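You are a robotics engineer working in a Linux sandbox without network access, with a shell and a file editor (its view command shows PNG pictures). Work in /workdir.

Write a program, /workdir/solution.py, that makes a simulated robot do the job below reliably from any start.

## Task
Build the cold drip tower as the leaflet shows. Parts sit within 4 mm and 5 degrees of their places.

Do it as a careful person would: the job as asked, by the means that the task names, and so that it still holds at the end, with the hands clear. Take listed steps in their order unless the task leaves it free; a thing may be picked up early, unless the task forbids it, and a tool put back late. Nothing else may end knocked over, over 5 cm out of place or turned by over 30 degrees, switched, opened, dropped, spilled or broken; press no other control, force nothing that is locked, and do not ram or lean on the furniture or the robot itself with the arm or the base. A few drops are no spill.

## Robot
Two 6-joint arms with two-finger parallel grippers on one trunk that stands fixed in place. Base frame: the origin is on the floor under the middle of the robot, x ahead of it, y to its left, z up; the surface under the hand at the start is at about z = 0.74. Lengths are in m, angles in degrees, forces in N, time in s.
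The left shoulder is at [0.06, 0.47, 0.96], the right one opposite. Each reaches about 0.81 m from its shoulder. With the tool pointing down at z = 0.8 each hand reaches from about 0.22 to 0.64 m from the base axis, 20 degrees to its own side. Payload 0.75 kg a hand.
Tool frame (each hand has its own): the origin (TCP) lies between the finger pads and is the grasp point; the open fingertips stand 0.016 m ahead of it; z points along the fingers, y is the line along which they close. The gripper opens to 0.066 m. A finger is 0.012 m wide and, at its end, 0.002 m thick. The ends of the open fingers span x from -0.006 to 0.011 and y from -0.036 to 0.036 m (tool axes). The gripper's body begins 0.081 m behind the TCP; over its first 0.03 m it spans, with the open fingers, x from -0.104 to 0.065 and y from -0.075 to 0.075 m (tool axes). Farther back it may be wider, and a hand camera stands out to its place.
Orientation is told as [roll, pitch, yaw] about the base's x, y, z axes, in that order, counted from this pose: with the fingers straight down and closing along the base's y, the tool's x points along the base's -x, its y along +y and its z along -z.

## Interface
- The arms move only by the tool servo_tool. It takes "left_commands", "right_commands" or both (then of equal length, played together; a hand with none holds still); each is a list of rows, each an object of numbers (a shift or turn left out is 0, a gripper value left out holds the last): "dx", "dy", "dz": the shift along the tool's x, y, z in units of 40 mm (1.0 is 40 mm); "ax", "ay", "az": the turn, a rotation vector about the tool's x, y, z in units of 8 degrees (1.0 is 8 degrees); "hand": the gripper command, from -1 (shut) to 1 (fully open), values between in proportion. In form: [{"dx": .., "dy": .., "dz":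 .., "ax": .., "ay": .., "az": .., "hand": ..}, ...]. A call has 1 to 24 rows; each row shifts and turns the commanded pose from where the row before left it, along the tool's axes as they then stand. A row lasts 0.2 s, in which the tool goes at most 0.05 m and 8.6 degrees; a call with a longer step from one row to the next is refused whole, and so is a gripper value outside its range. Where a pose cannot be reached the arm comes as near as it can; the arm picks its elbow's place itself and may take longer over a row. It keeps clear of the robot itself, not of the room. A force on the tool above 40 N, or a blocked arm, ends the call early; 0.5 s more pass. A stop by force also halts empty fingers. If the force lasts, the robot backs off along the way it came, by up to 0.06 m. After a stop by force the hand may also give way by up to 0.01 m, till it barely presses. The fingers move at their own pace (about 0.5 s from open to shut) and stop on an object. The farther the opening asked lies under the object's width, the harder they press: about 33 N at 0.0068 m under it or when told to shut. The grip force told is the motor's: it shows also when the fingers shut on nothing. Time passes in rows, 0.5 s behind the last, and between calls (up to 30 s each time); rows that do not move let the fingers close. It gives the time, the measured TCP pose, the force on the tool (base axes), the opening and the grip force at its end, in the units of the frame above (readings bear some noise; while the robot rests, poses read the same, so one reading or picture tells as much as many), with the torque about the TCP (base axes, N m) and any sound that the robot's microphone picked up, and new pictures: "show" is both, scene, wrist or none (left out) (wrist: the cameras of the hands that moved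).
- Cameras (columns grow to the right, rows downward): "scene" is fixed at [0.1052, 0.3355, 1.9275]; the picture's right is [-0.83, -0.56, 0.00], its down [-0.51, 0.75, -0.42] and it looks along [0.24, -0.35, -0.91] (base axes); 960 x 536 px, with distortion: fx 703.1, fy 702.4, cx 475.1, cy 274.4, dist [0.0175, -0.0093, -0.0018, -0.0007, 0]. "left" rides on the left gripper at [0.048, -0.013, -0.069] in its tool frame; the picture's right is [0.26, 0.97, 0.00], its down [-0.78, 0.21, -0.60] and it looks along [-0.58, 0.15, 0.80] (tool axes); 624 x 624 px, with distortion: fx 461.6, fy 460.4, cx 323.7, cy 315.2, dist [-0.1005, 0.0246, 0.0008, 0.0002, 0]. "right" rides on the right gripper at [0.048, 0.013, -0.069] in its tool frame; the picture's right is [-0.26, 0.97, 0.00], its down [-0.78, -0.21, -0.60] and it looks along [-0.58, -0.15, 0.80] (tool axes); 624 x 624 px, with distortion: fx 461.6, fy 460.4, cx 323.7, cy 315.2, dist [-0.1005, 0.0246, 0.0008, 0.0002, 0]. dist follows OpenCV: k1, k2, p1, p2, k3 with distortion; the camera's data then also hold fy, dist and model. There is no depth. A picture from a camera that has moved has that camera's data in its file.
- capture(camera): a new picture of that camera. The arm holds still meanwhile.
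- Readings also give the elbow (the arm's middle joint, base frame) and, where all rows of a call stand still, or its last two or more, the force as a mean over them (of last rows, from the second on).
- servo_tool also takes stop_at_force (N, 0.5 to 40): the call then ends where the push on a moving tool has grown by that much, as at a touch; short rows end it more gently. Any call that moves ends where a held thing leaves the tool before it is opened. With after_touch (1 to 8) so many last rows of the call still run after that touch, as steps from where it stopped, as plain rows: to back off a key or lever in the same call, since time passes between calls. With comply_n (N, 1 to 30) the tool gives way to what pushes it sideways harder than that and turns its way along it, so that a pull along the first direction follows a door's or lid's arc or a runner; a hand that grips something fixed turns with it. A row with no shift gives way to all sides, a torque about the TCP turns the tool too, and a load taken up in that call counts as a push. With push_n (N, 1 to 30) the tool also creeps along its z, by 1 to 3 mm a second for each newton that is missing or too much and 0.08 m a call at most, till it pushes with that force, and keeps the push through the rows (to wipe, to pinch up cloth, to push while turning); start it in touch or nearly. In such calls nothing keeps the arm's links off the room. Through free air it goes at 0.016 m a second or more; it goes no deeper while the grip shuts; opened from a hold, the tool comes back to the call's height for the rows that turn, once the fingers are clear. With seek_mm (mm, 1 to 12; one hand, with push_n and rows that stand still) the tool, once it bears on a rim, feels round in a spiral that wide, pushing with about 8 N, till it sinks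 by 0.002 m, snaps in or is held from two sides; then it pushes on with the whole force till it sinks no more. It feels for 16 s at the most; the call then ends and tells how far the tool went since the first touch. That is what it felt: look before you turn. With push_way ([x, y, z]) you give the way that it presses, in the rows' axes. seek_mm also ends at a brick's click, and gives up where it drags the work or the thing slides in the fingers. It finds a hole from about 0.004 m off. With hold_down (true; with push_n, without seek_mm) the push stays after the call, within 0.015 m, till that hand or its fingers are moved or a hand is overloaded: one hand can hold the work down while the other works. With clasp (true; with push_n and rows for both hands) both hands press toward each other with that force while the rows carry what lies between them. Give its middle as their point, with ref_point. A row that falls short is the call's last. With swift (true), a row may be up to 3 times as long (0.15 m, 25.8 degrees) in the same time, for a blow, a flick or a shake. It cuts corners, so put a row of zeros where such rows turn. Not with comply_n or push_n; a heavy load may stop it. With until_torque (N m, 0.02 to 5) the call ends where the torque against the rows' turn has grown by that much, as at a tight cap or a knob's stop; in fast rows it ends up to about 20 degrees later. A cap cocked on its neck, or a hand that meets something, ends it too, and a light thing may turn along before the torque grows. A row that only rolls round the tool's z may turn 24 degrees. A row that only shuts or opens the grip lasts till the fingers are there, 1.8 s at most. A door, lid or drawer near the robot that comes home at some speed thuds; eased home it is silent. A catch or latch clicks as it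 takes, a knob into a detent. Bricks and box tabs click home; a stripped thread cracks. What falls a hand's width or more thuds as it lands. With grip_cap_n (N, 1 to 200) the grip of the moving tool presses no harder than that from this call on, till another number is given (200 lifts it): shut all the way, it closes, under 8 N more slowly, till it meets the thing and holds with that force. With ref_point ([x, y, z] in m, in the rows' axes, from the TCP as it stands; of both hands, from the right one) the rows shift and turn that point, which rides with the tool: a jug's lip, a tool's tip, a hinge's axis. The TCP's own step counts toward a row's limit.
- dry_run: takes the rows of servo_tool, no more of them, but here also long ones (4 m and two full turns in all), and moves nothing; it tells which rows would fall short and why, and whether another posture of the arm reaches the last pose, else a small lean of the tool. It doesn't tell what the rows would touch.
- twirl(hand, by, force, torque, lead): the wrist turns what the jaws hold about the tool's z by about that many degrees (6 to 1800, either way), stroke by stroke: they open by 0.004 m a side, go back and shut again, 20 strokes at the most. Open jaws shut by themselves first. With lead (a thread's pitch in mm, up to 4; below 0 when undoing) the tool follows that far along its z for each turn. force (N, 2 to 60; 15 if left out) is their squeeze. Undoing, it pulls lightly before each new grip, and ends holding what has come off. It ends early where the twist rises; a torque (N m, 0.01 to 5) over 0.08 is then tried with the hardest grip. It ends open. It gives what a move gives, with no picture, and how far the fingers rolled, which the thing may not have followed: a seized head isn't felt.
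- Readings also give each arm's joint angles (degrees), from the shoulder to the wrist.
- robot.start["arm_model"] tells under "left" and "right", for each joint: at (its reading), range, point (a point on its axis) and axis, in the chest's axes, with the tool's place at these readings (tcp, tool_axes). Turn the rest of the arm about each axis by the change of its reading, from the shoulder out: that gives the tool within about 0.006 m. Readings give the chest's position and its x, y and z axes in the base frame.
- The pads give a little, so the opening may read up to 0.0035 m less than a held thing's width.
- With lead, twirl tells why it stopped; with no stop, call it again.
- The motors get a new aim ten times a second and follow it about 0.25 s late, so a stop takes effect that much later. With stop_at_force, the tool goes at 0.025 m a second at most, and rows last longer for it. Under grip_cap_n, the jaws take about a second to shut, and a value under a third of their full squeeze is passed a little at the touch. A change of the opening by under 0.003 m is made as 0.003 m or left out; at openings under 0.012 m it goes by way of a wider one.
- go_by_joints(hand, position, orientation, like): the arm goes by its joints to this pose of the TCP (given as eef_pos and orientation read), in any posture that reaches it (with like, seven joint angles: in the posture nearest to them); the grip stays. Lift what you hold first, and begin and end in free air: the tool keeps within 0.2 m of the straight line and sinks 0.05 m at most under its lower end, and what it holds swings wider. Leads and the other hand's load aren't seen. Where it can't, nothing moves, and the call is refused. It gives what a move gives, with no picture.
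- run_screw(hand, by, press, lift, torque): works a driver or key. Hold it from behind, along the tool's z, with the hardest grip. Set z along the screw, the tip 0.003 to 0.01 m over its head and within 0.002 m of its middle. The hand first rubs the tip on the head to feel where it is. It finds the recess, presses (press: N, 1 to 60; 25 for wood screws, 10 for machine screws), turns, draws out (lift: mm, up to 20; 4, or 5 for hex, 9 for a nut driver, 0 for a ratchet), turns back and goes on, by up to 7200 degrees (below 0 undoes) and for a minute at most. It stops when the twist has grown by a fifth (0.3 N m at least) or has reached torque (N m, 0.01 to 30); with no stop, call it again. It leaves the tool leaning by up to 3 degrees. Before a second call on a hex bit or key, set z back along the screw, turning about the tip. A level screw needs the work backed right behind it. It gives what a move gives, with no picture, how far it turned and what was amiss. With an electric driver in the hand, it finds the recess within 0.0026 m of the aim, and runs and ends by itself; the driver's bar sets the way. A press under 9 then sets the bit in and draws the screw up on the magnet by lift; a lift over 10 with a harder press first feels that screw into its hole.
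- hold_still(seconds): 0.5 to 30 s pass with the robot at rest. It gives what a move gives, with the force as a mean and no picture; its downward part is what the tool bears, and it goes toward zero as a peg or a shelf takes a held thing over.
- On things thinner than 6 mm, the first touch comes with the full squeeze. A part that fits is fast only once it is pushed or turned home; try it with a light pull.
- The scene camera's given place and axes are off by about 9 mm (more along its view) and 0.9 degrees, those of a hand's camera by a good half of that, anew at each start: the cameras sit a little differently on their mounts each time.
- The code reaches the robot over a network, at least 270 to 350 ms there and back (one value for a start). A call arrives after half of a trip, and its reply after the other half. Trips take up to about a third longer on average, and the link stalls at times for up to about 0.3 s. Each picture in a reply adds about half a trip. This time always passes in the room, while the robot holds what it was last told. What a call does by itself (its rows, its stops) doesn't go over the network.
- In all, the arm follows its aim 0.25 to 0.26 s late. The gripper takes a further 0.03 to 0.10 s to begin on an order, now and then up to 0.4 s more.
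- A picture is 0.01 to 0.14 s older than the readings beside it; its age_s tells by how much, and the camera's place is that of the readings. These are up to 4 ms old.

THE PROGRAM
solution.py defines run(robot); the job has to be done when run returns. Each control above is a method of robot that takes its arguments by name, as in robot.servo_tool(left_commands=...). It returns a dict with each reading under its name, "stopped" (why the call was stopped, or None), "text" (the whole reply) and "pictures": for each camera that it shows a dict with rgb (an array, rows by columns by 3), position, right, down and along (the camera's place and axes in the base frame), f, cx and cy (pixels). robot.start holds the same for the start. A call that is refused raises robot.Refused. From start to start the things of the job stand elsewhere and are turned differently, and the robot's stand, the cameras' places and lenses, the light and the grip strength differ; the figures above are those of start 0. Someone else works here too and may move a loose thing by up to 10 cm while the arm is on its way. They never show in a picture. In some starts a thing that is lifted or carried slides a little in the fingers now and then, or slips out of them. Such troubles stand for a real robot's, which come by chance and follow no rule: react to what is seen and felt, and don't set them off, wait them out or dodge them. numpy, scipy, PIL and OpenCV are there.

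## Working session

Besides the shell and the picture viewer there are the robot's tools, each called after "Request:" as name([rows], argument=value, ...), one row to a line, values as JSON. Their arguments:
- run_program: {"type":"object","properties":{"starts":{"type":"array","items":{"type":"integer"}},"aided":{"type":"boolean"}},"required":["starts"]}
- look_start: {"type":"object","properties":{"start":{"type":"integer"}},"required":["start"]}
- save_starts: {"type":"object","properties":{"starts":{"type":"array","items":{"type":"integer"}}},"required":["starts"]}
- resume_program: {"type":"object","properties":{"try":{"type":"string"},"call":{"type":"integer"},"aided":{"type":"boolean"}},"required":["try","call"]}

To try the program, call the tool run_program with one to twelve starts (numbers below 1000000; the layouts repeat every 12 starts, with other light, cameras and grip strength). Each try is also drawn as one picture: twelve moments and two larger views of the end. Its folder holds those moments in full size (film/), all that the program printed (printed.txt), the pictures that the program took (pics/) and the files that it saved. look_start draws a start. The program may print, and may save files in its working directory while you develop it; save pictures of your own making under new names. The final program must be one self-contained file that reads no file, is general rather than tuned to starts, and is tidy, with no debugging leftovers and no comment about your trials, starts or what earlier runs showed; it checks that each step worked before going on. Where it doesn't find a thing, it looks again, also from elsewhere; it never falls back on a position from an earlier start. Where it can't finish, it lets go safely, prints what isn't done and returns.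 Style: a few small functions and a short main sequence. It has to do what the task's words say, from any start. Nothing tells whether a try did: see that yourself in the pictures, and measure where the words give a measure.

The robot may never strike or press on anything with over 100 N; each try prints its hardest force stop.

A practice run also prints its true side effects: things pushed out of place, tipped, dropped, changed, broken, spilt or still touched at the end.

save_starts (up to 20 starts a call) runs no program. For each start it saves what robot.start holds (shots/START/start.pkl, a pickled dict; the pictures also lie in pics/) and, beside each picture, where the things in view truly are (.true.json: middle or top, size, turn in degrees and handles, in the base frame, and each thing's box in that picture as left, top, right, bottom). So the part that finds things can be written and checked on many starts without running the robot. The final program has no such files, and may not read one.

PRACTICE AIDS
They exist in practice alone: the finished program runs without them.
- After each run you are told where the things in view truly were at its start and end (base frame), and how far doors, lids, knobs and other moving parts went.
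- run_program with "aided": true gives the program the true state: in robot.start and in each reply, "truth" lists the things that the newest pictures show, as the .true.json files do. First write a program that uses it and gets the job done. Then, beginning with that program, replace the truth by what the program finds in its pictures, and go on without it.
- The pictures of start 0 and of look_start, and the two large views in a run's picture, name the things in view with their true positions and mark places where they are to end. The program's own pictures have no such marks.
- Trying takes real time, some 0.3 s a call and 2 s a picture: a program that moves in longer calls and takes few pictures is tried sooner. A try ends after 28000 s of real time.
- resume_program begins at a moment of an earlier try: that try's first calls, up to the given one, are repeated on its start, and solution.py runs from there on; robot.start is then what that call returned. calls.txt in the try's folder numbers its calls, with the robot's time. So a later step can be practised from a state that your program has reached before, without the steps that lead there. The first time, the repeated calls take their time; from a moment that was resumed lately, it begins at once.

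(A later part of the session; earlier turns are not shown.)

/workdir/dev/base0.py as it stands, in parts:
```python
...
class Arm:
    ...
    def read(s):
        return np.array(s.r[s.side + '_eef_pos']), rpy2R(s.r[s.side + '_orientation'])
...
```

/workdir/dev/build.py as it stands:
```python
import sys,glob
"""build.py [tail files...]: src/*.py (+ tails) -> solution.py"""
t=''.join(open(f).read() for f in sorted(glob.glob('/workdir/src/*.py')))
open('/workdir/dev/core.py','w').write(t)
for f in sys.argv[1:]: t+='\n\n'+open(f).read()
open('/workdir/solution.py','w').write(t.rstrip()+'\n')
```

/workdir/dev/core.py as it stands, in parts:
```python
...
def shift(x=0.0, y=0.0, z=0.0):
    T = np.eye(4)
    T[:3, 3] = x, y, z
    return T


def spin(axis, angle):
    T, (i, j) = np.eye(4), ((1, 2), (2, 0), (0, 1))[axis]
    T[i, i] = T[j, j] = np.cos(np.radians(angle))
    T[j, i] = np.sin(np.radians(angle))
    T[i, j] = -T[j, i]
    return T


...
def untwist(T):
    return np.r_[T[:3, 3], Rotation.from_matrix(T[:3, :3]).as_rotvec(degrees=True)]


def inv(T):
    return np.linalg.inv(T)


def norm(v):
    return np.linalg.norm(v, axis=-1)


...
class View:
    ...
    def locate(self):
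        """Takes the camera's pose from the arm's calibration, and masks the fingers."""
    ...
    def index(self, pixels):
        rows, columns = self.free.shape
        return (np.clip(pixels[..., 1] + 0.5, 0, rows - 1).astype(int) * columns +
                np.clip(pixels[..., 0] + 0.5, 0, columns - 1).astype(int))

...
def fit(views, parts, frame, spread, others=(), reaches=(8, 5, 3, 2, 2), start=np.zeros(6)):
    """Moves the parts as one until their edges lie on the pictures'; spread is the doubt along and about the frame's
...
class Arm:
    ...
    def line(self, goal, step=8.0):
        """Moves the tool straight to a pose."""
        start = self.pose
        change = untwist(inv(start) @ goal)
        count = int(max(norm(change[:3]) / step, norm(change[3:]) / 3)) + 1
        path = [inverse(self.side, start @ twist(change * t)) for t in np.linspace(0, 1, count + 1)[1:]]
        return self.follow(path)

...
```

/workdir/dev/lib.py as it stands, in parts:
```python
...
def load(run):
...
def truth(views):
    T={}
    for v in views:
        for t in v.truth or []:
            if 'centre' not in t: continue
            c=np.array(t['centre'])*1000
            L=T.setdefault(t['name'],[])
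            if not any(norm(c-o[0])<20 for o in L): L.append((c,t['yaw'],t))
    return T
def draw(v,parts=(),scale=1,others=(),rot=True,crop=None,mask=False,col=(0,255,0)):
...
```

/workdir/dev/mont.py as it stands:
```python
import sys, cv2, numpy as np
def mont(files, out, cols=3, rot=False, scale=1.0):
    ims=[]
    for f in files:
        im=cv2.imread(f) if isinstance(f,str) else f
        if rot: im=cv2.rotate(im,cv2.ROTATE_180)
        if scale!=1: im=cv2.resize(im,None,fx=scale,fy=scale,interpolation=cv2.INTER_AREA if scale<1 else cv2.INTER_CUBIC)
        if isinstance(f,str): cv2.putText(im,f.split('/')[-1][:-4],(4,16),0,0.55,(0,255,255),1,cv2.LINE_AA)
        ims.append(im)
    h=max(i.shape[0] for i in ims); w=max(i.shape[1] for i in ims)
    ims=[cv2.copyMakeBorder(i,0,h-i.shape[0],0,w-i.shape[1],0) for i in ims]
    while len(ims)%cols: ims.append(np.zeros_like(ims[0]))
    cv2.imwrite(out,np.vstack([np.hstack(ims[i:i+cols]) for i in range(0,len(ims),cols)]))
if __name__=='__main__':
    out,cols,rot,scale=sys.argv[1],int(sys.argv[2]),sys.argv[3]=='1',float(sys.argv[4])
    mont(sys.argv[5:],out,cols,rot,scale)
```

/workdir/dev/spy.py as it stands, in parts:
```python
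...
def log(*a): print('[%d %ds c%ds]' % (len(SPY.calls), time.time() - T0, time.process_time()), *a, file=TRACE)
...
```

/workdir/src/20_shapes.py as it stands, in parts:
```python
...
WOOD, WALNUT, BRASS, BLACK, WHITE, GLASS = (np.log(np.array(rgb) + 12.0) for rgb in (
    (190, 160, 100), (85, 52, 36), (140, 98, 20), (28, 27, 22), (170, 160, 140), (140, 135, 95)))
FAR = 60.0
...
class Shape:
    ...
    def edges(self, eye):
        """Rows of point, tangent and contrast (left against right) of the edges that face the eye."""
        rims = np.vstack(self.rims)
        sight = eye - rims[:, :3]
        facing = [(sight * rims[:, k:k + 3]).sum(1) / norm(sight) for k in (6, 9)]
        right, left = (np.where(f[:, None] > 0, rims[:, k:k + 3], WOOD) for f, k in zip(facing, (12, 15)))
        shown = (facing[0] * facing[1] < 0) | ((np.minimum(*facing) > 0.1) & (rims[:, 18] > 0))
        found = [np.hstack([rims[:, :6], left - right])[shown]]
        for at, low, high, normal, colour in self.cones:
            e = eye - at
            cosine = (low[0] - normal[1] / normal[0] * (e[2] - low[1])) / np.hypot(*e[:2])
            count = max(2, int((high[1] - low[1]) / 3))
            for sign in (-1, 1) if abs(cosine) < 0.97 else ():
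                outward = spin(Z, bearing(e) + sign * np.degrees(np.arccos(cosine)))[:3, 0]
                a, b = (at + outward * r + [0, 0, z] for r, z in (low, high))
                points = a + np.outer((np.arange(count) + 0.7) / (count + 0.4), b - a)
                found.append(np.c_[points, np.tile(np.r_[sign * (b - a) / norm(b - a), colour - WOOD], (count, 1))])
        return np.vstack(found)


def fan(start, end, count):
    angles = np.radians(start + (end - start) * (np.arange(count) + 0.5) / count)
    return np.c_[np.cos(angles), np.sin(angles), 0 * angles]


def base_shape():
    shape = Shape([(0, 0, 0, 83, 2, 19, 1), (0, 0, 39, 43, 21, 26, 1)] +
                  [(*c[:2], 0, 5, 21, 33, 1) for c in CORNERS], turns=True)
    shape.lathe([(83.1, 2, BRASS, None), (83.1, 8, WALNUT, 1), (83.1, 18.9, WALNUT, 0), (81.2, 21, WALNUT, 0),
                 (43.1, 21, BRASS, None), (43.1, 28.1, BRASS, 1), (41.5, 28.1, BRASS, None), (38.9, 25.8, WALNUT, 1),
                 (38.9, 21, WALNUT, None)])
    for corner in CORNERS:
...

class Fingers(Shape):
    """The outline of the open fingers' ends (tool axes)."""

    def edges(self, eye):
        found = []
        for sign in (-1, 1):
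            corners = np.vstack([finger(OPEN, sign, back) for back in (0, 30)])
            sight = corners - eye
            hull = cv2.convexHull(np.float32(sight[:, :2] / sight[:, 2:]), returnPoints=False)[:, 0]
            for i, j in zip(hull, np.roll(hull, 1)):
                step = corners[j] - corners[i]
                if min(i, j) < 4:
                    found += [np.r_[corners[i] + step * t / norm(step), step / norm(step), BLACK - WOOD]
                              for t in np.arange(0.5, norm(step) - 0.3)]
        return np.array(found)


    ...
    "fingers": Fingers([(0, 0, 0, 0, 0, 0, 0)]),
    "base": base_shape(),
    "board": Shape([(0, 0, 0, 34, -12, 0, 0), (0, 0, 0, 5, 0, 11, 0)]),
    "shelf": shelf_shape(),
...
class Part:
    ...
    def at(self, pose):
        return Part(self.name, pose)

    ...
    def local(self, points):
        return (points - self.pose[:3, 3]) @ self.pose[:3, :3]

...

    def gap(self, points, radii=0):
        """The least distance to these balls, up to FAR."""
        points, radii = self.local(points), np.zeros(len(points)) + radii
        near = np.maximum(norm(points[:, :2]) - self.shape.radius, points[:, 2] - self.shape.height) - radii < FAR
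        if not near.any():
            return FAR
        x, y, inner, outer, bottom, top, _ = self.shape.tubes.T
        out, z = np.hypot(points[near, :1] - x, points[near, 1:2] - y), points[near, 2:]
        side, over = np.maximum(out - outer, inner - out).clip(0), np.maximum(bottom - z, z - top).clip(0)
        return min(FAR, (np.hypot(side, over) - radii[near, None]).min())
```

View /workdir/v/a.png

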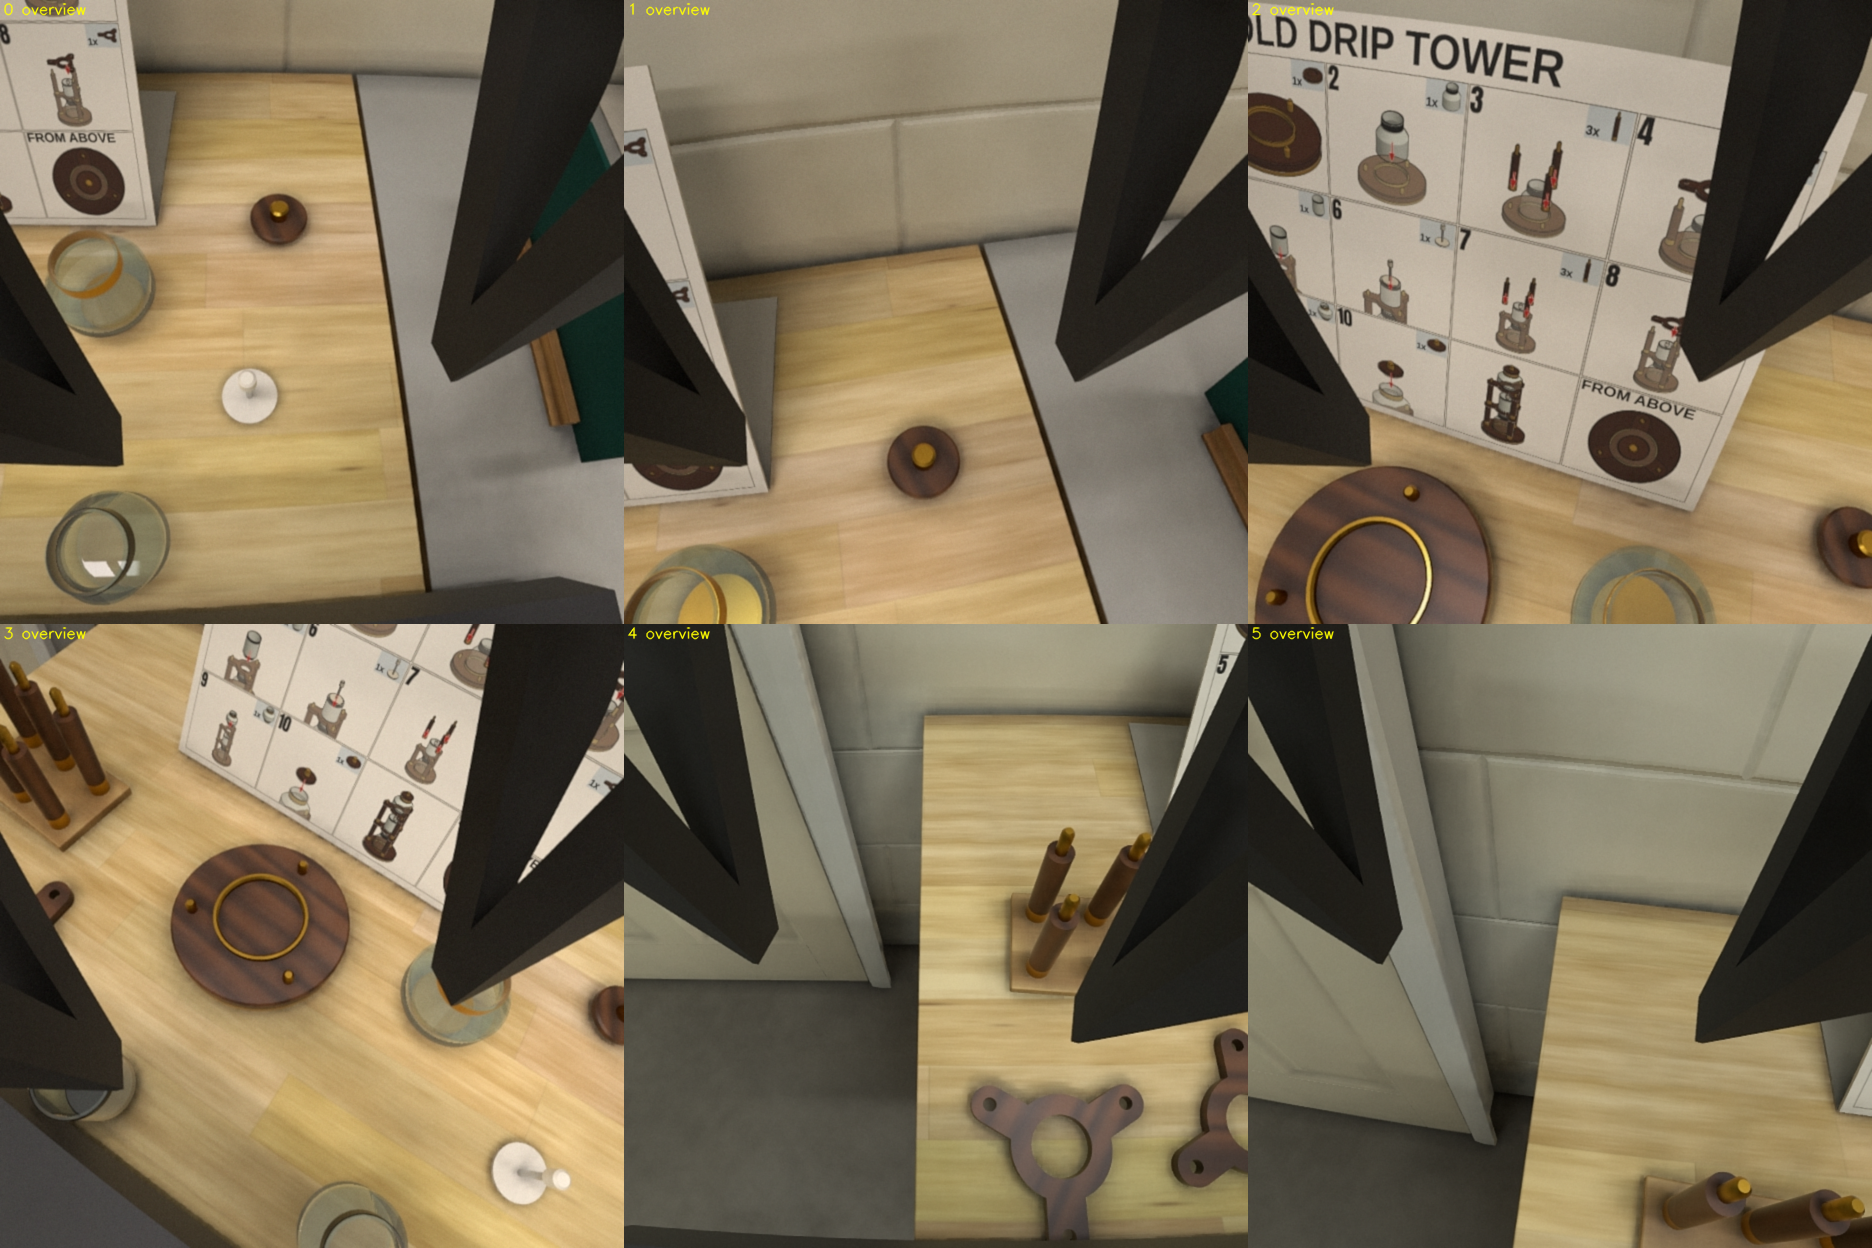

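```bash
cd /workdir && cp -r src src_v2 && python3 - <<'EOF'
s=open('src/20_shapes.py').read()
s=s.replace('''        return np.vstack(found)


def fan(''','''        return np.vstack(found)

    def gap(self, points, radii):
        """The least distance to these balls, up to FAR."""
        near = np.maximum(norm(points[:, :2]) - self.radius, points[:, 2] - self.height) - radii < FAR
        if not near.any():
            return FAR
        x, y, inner, outer, bottom, top, _ = self.tubes.T
        out, z = np.hypot(points[near, :1] - x, points[near, 1:2] - y), points[near, 2:]
        side, over = np.maximum(out - outer, inner - out).clip(0), np.maximum(bottom - z, z - top).clip(0)
        return min(FAR, (np.hypot(side, over) - radii[near, None]).min())


def fan(''')
a=s.index('    def gap(self, points, radii=0):')
s=s[:a]+'''    def gap(self, points, radii=0):
        return self.shape.gap(self.local(points), np.zeros(len(points)) + radii)


'''
s=s.replace('''class Fingers(Shape):''','''def dotted(a, b, spacing, contrast):
    """Edge rows along a straight line."""
    length = norm(b - a)
    return [np.r_[a + (b - a) * t / length, (b - a) / length, contrast] for t in np.arange(0.5, length - 0.3, spacing)]


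class Fingers(Shape):''')
s=s.replace('''                step = corners[j] - corners[i]
                if min(i, j) < 4:
                    found += [np.r_[corners[i] + step * t / norm(step), step / norm(step), BLACK - WOOD]
                              for t in np.arange(0.5, norm(step) - 0.3)]
        return np.array(found)
''','''                found += dotted(corners[i], corners[j], 1, BLACK - WOOD) if min(i, j) < 4 else []
        return np.array(found)


class Leaflet(Shape):
    """The leaflet leans back from the middle of its lower edge; the wall may be right behind it."""

    def edges(self, eye):
        corners = np.array([(80, 210, 145), (0, 210, 3), (0, -210, 3), (80, -210, 145)], float)
        return np.vstack([dotted(a, b, 6, WHITE - WOOD) for a, b in zip(corners, corners[1:])])

    def gap(self, points, radii):
        x, y, z = points.T
        wedge = np.max([0.49 * z - 0.87 * x, abs(y) - 210, z - 265], axis=0)
        return min(FAR, (np.minimum(wedge, 195 - x) - radii).min())
''')
s=s.replace('''    "base": base_shape(),
''','''    "leaflet": Leaflet([(0, 0, 0, 0, 0, 0, 0)]),
    "base": base_shape(),
''')
open('src/20_shapes.py','w').write(s)
EOF
python3 dev/build.py dev/spy.py; cd dev; cat > t11.py <<'EOF'
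from lib import *
def calibrated(run):
    arms,V,calls=load(run)
    for v in V[:]:
        a=arms[v.arm.side]; v.arm=a; v.locate()
    return V
ims=[]
for run in ['010_start1','010_start2','010_start6']:
    V=calibrated(run)[:18]; T=truth(V)
    c,yaw,_=T['tower leaflet'][0]
    p=Part('leaflet',shift(c[0],c[1],740)@spin(Z,yaw+90)@shift(-96))
    move,match,n=fit(V,[p],p.pose,[8,8,.1,.1,.1,2],reaches=(12,8,5,3,2))
    print(run,untwist(inv(p.pose)@move@p.pose),match,n)
    p=p.at(move@p.pose)
    ims+=[draw(V[i],[p]) for i in (2,3)]
mont(ims,'/workdir/v/a.png',3)
EOF
python3 t11.py
```

```text
Traceback (most recent call last):
  File "/workdir/dev/t11.py", line 9, in <module>
    V=calibrated(run)[:18]; T=truth(V)
                              ~~~~~^^^
  File "/workdir/dev/lib.py", line 28, in truth
    if not any(norm(c-o[0])<20 for o in L): L.append((c,t['yaw'],t))
                                                        ~^^^^^^^
KeyError: 'yaw'
```

View /workdir/v/a.png

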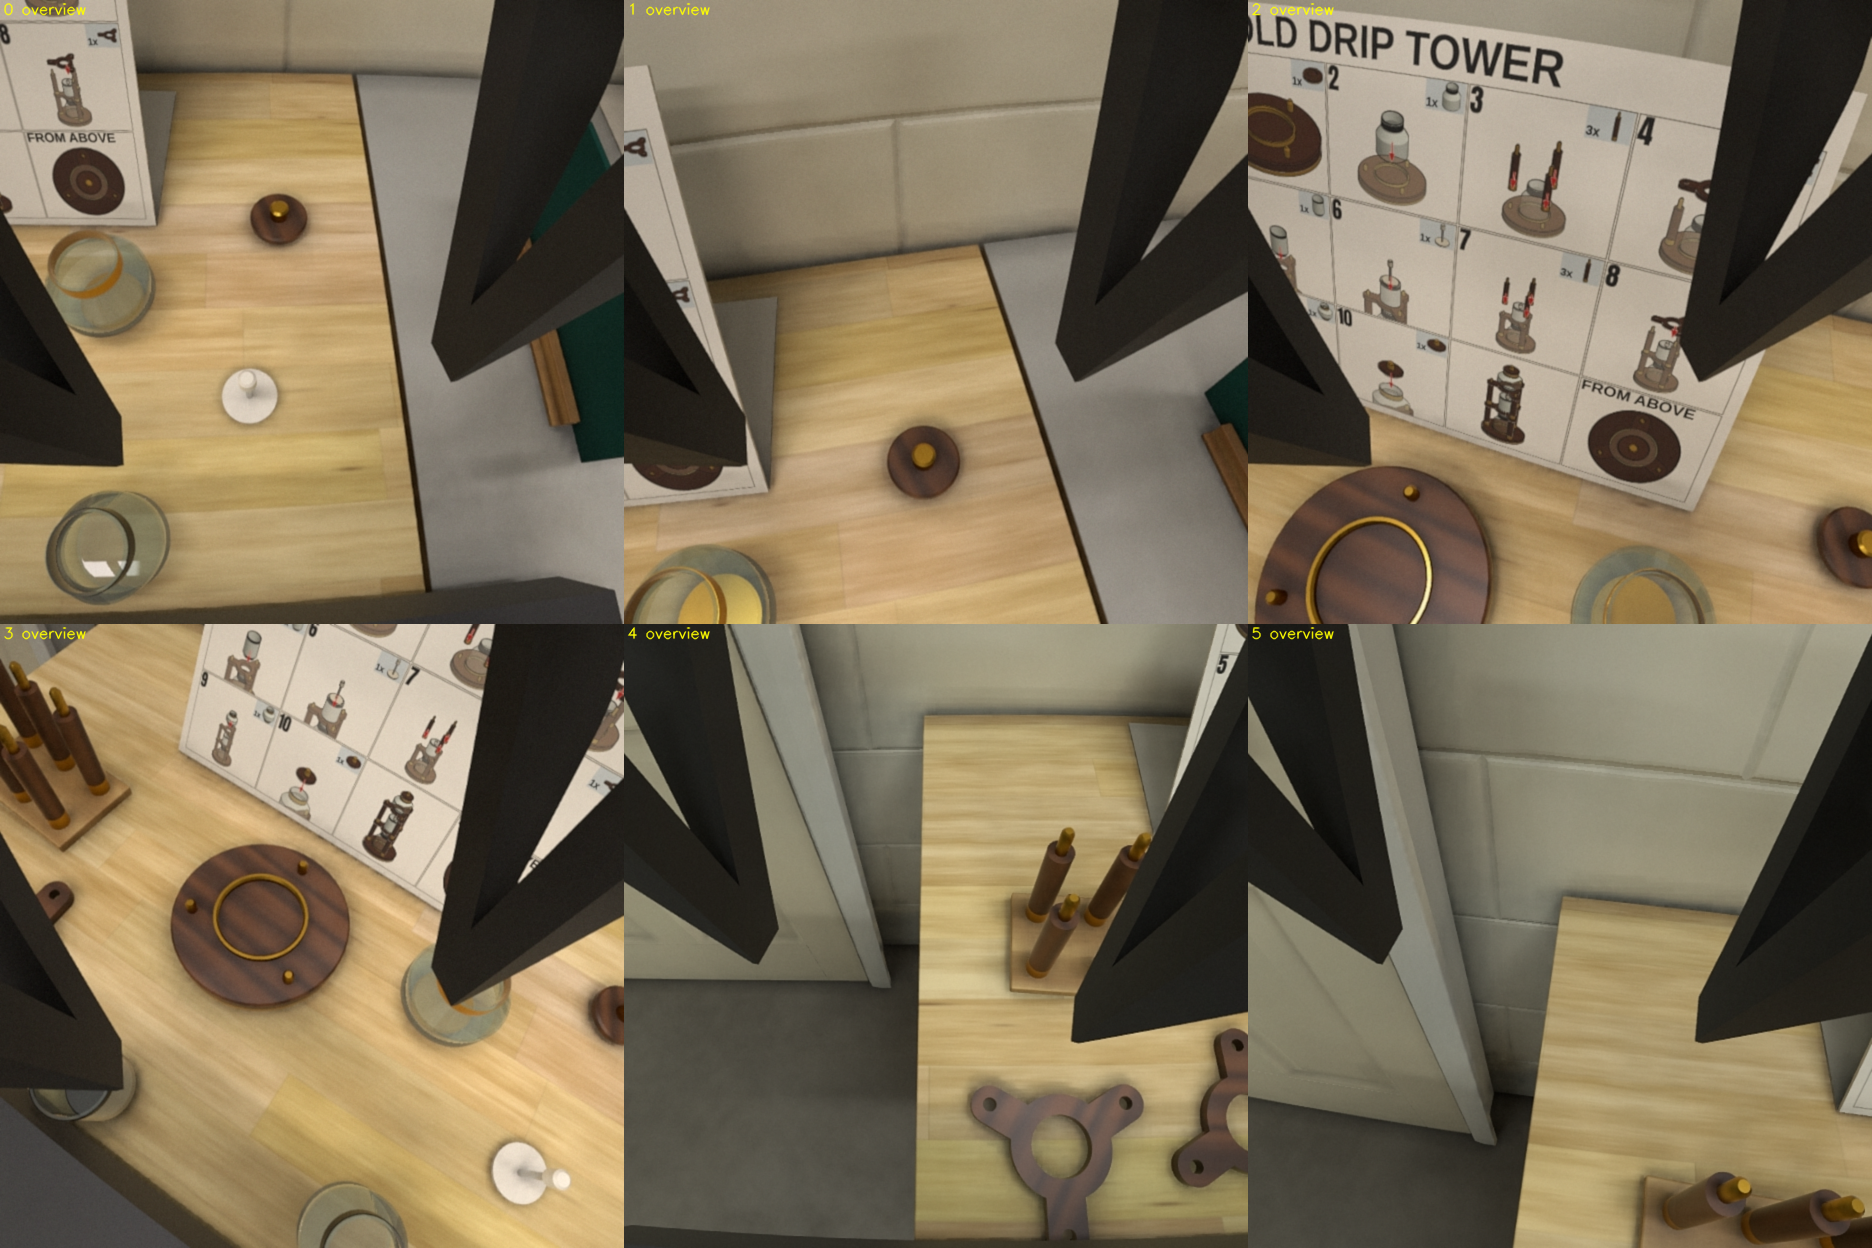

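```bash
cd /workdir/dev; sed -i "s/if 'centre' not in t: continue/if 'centre' not in t or 'yaw' not in t: continue/" lib.py; sed -i "s#mont(ims,'/workdir/v/a.png',3)#mont(ims,'/workdir/v/a.png',3,scale=.7)#" t11.py; python3 t11.py && echo ok
```

```text
010_start1 [ 0.77 -4.2   0.55  0.02 -0.16 -0.18] 0.8199821017376346 1174
010_start2 [ 4.96  2.65  0.5  -0.03 -0.11 -0.02] 0.9195303069808961 1265
010_start6 [ 5.4  11.24  0.43 -0.06 -0.23  0.72] 0.9049935006486155 1173
ok
```

View /workdir/v/a.png

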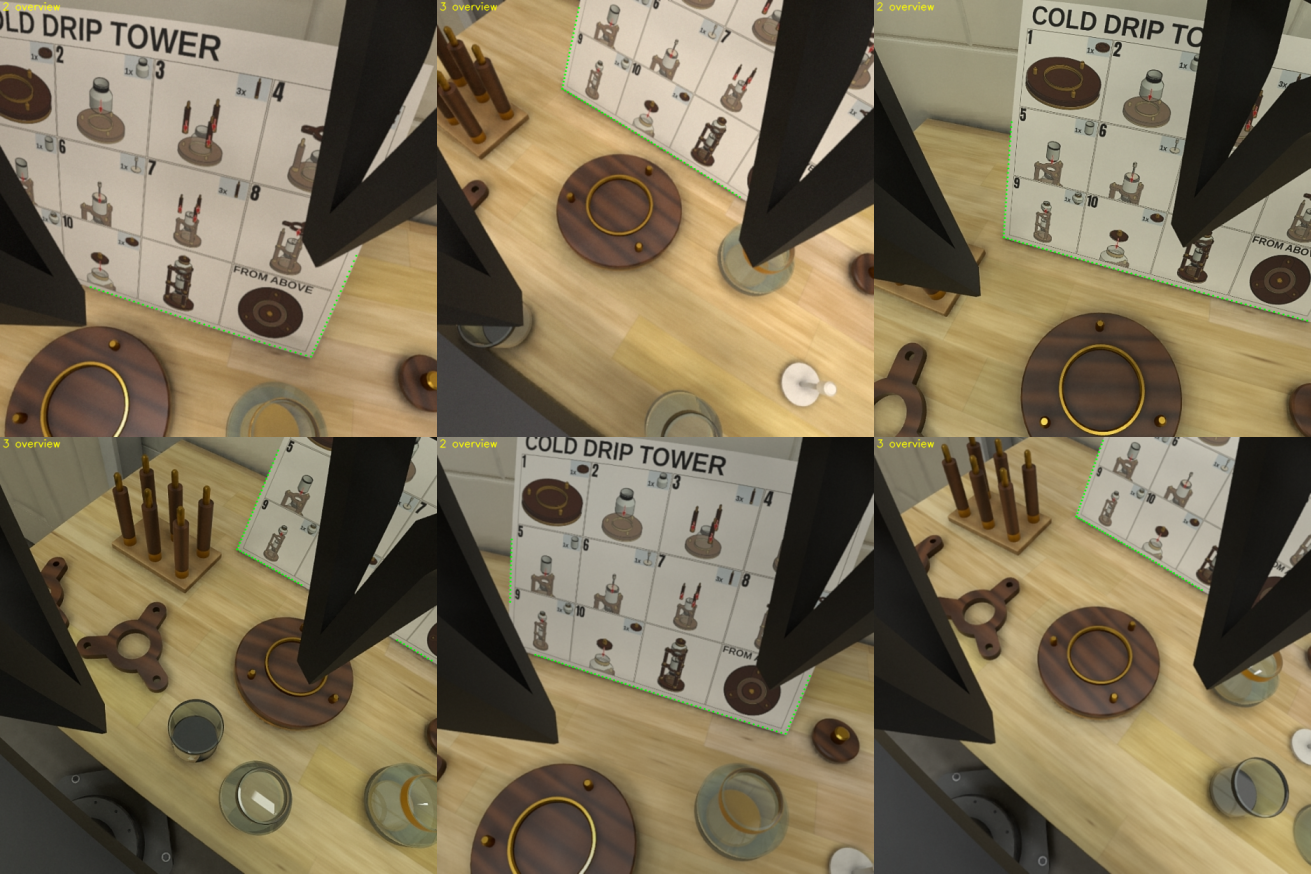

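```bash
cd /workdir && python3 - <<'EOF'
import pickle,glob,collections
C=collections.Counter()
for f in sorted(glob.glob('/workdir/runs/0*/log.pkl')):
    try: d=pickle.load(open(f,'rb'))
    except Exception as e: print(f,e); continue
    def walk(x,depth=0):
        if isinstance(x,dict):
            if 'stopped' in x:
                for k,v in x.items():
                    if not k.startswith(('left_','right_','chest','time','pictures','truth','taken')) and v is not None and 'joints allow' not in k:
                        if k=='text':
                            for l in v.split('\n'):
                                if not l.startswith(('left_','right_','chest','time')) and 'joints allow' not in l: C[l[:300]]+=1
                        else: C[(k+': '+str(v))[:300]]+=1
            else:
                for v in x.values(): walk(v,depth+1)
        elif isinstance(x,(list,tuple)) and depth<5:
            for v in x: walk(v,depth+1)
    walk(d)
for k,n in C.most_common(20): print(n,k)
EOF
grep -rh "short\|reach" runs/00[2-7]*/printed.txt runs/00[2-7]*/*.txt | cut -c1-420 | head -8
```

```text
4 right hand out of reach, approached as far as the arm can: row 3 (row 3: the arm can't take that pose from this posture; short by 0.009 m and 5.0 degrees)
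2 right hand out of reach, approached as far as the arm can: row 2 (row 2: the arm can't take that pose from this posture; short by 0.013 m and 6.0 degrees)
2 left hand out of reach, approached as far as the arm can: row 4 (row 4: the arm can't take that pose from this posture; short by 0.004 m and 2.0 degrees)
2 left hand out of reach, approached as far as the arm can: row 3 (row 3: the arm can't take that pose from this posture; short by 0.01 m and 6.0 degrees)
1 stopped: stopped in row 1 (left hand): the held thing left the tool; the commanded pose is now the measured one
1 stopped in row 1 (left hand): the held thing left the tool; the commanded pose is now the measured one
```

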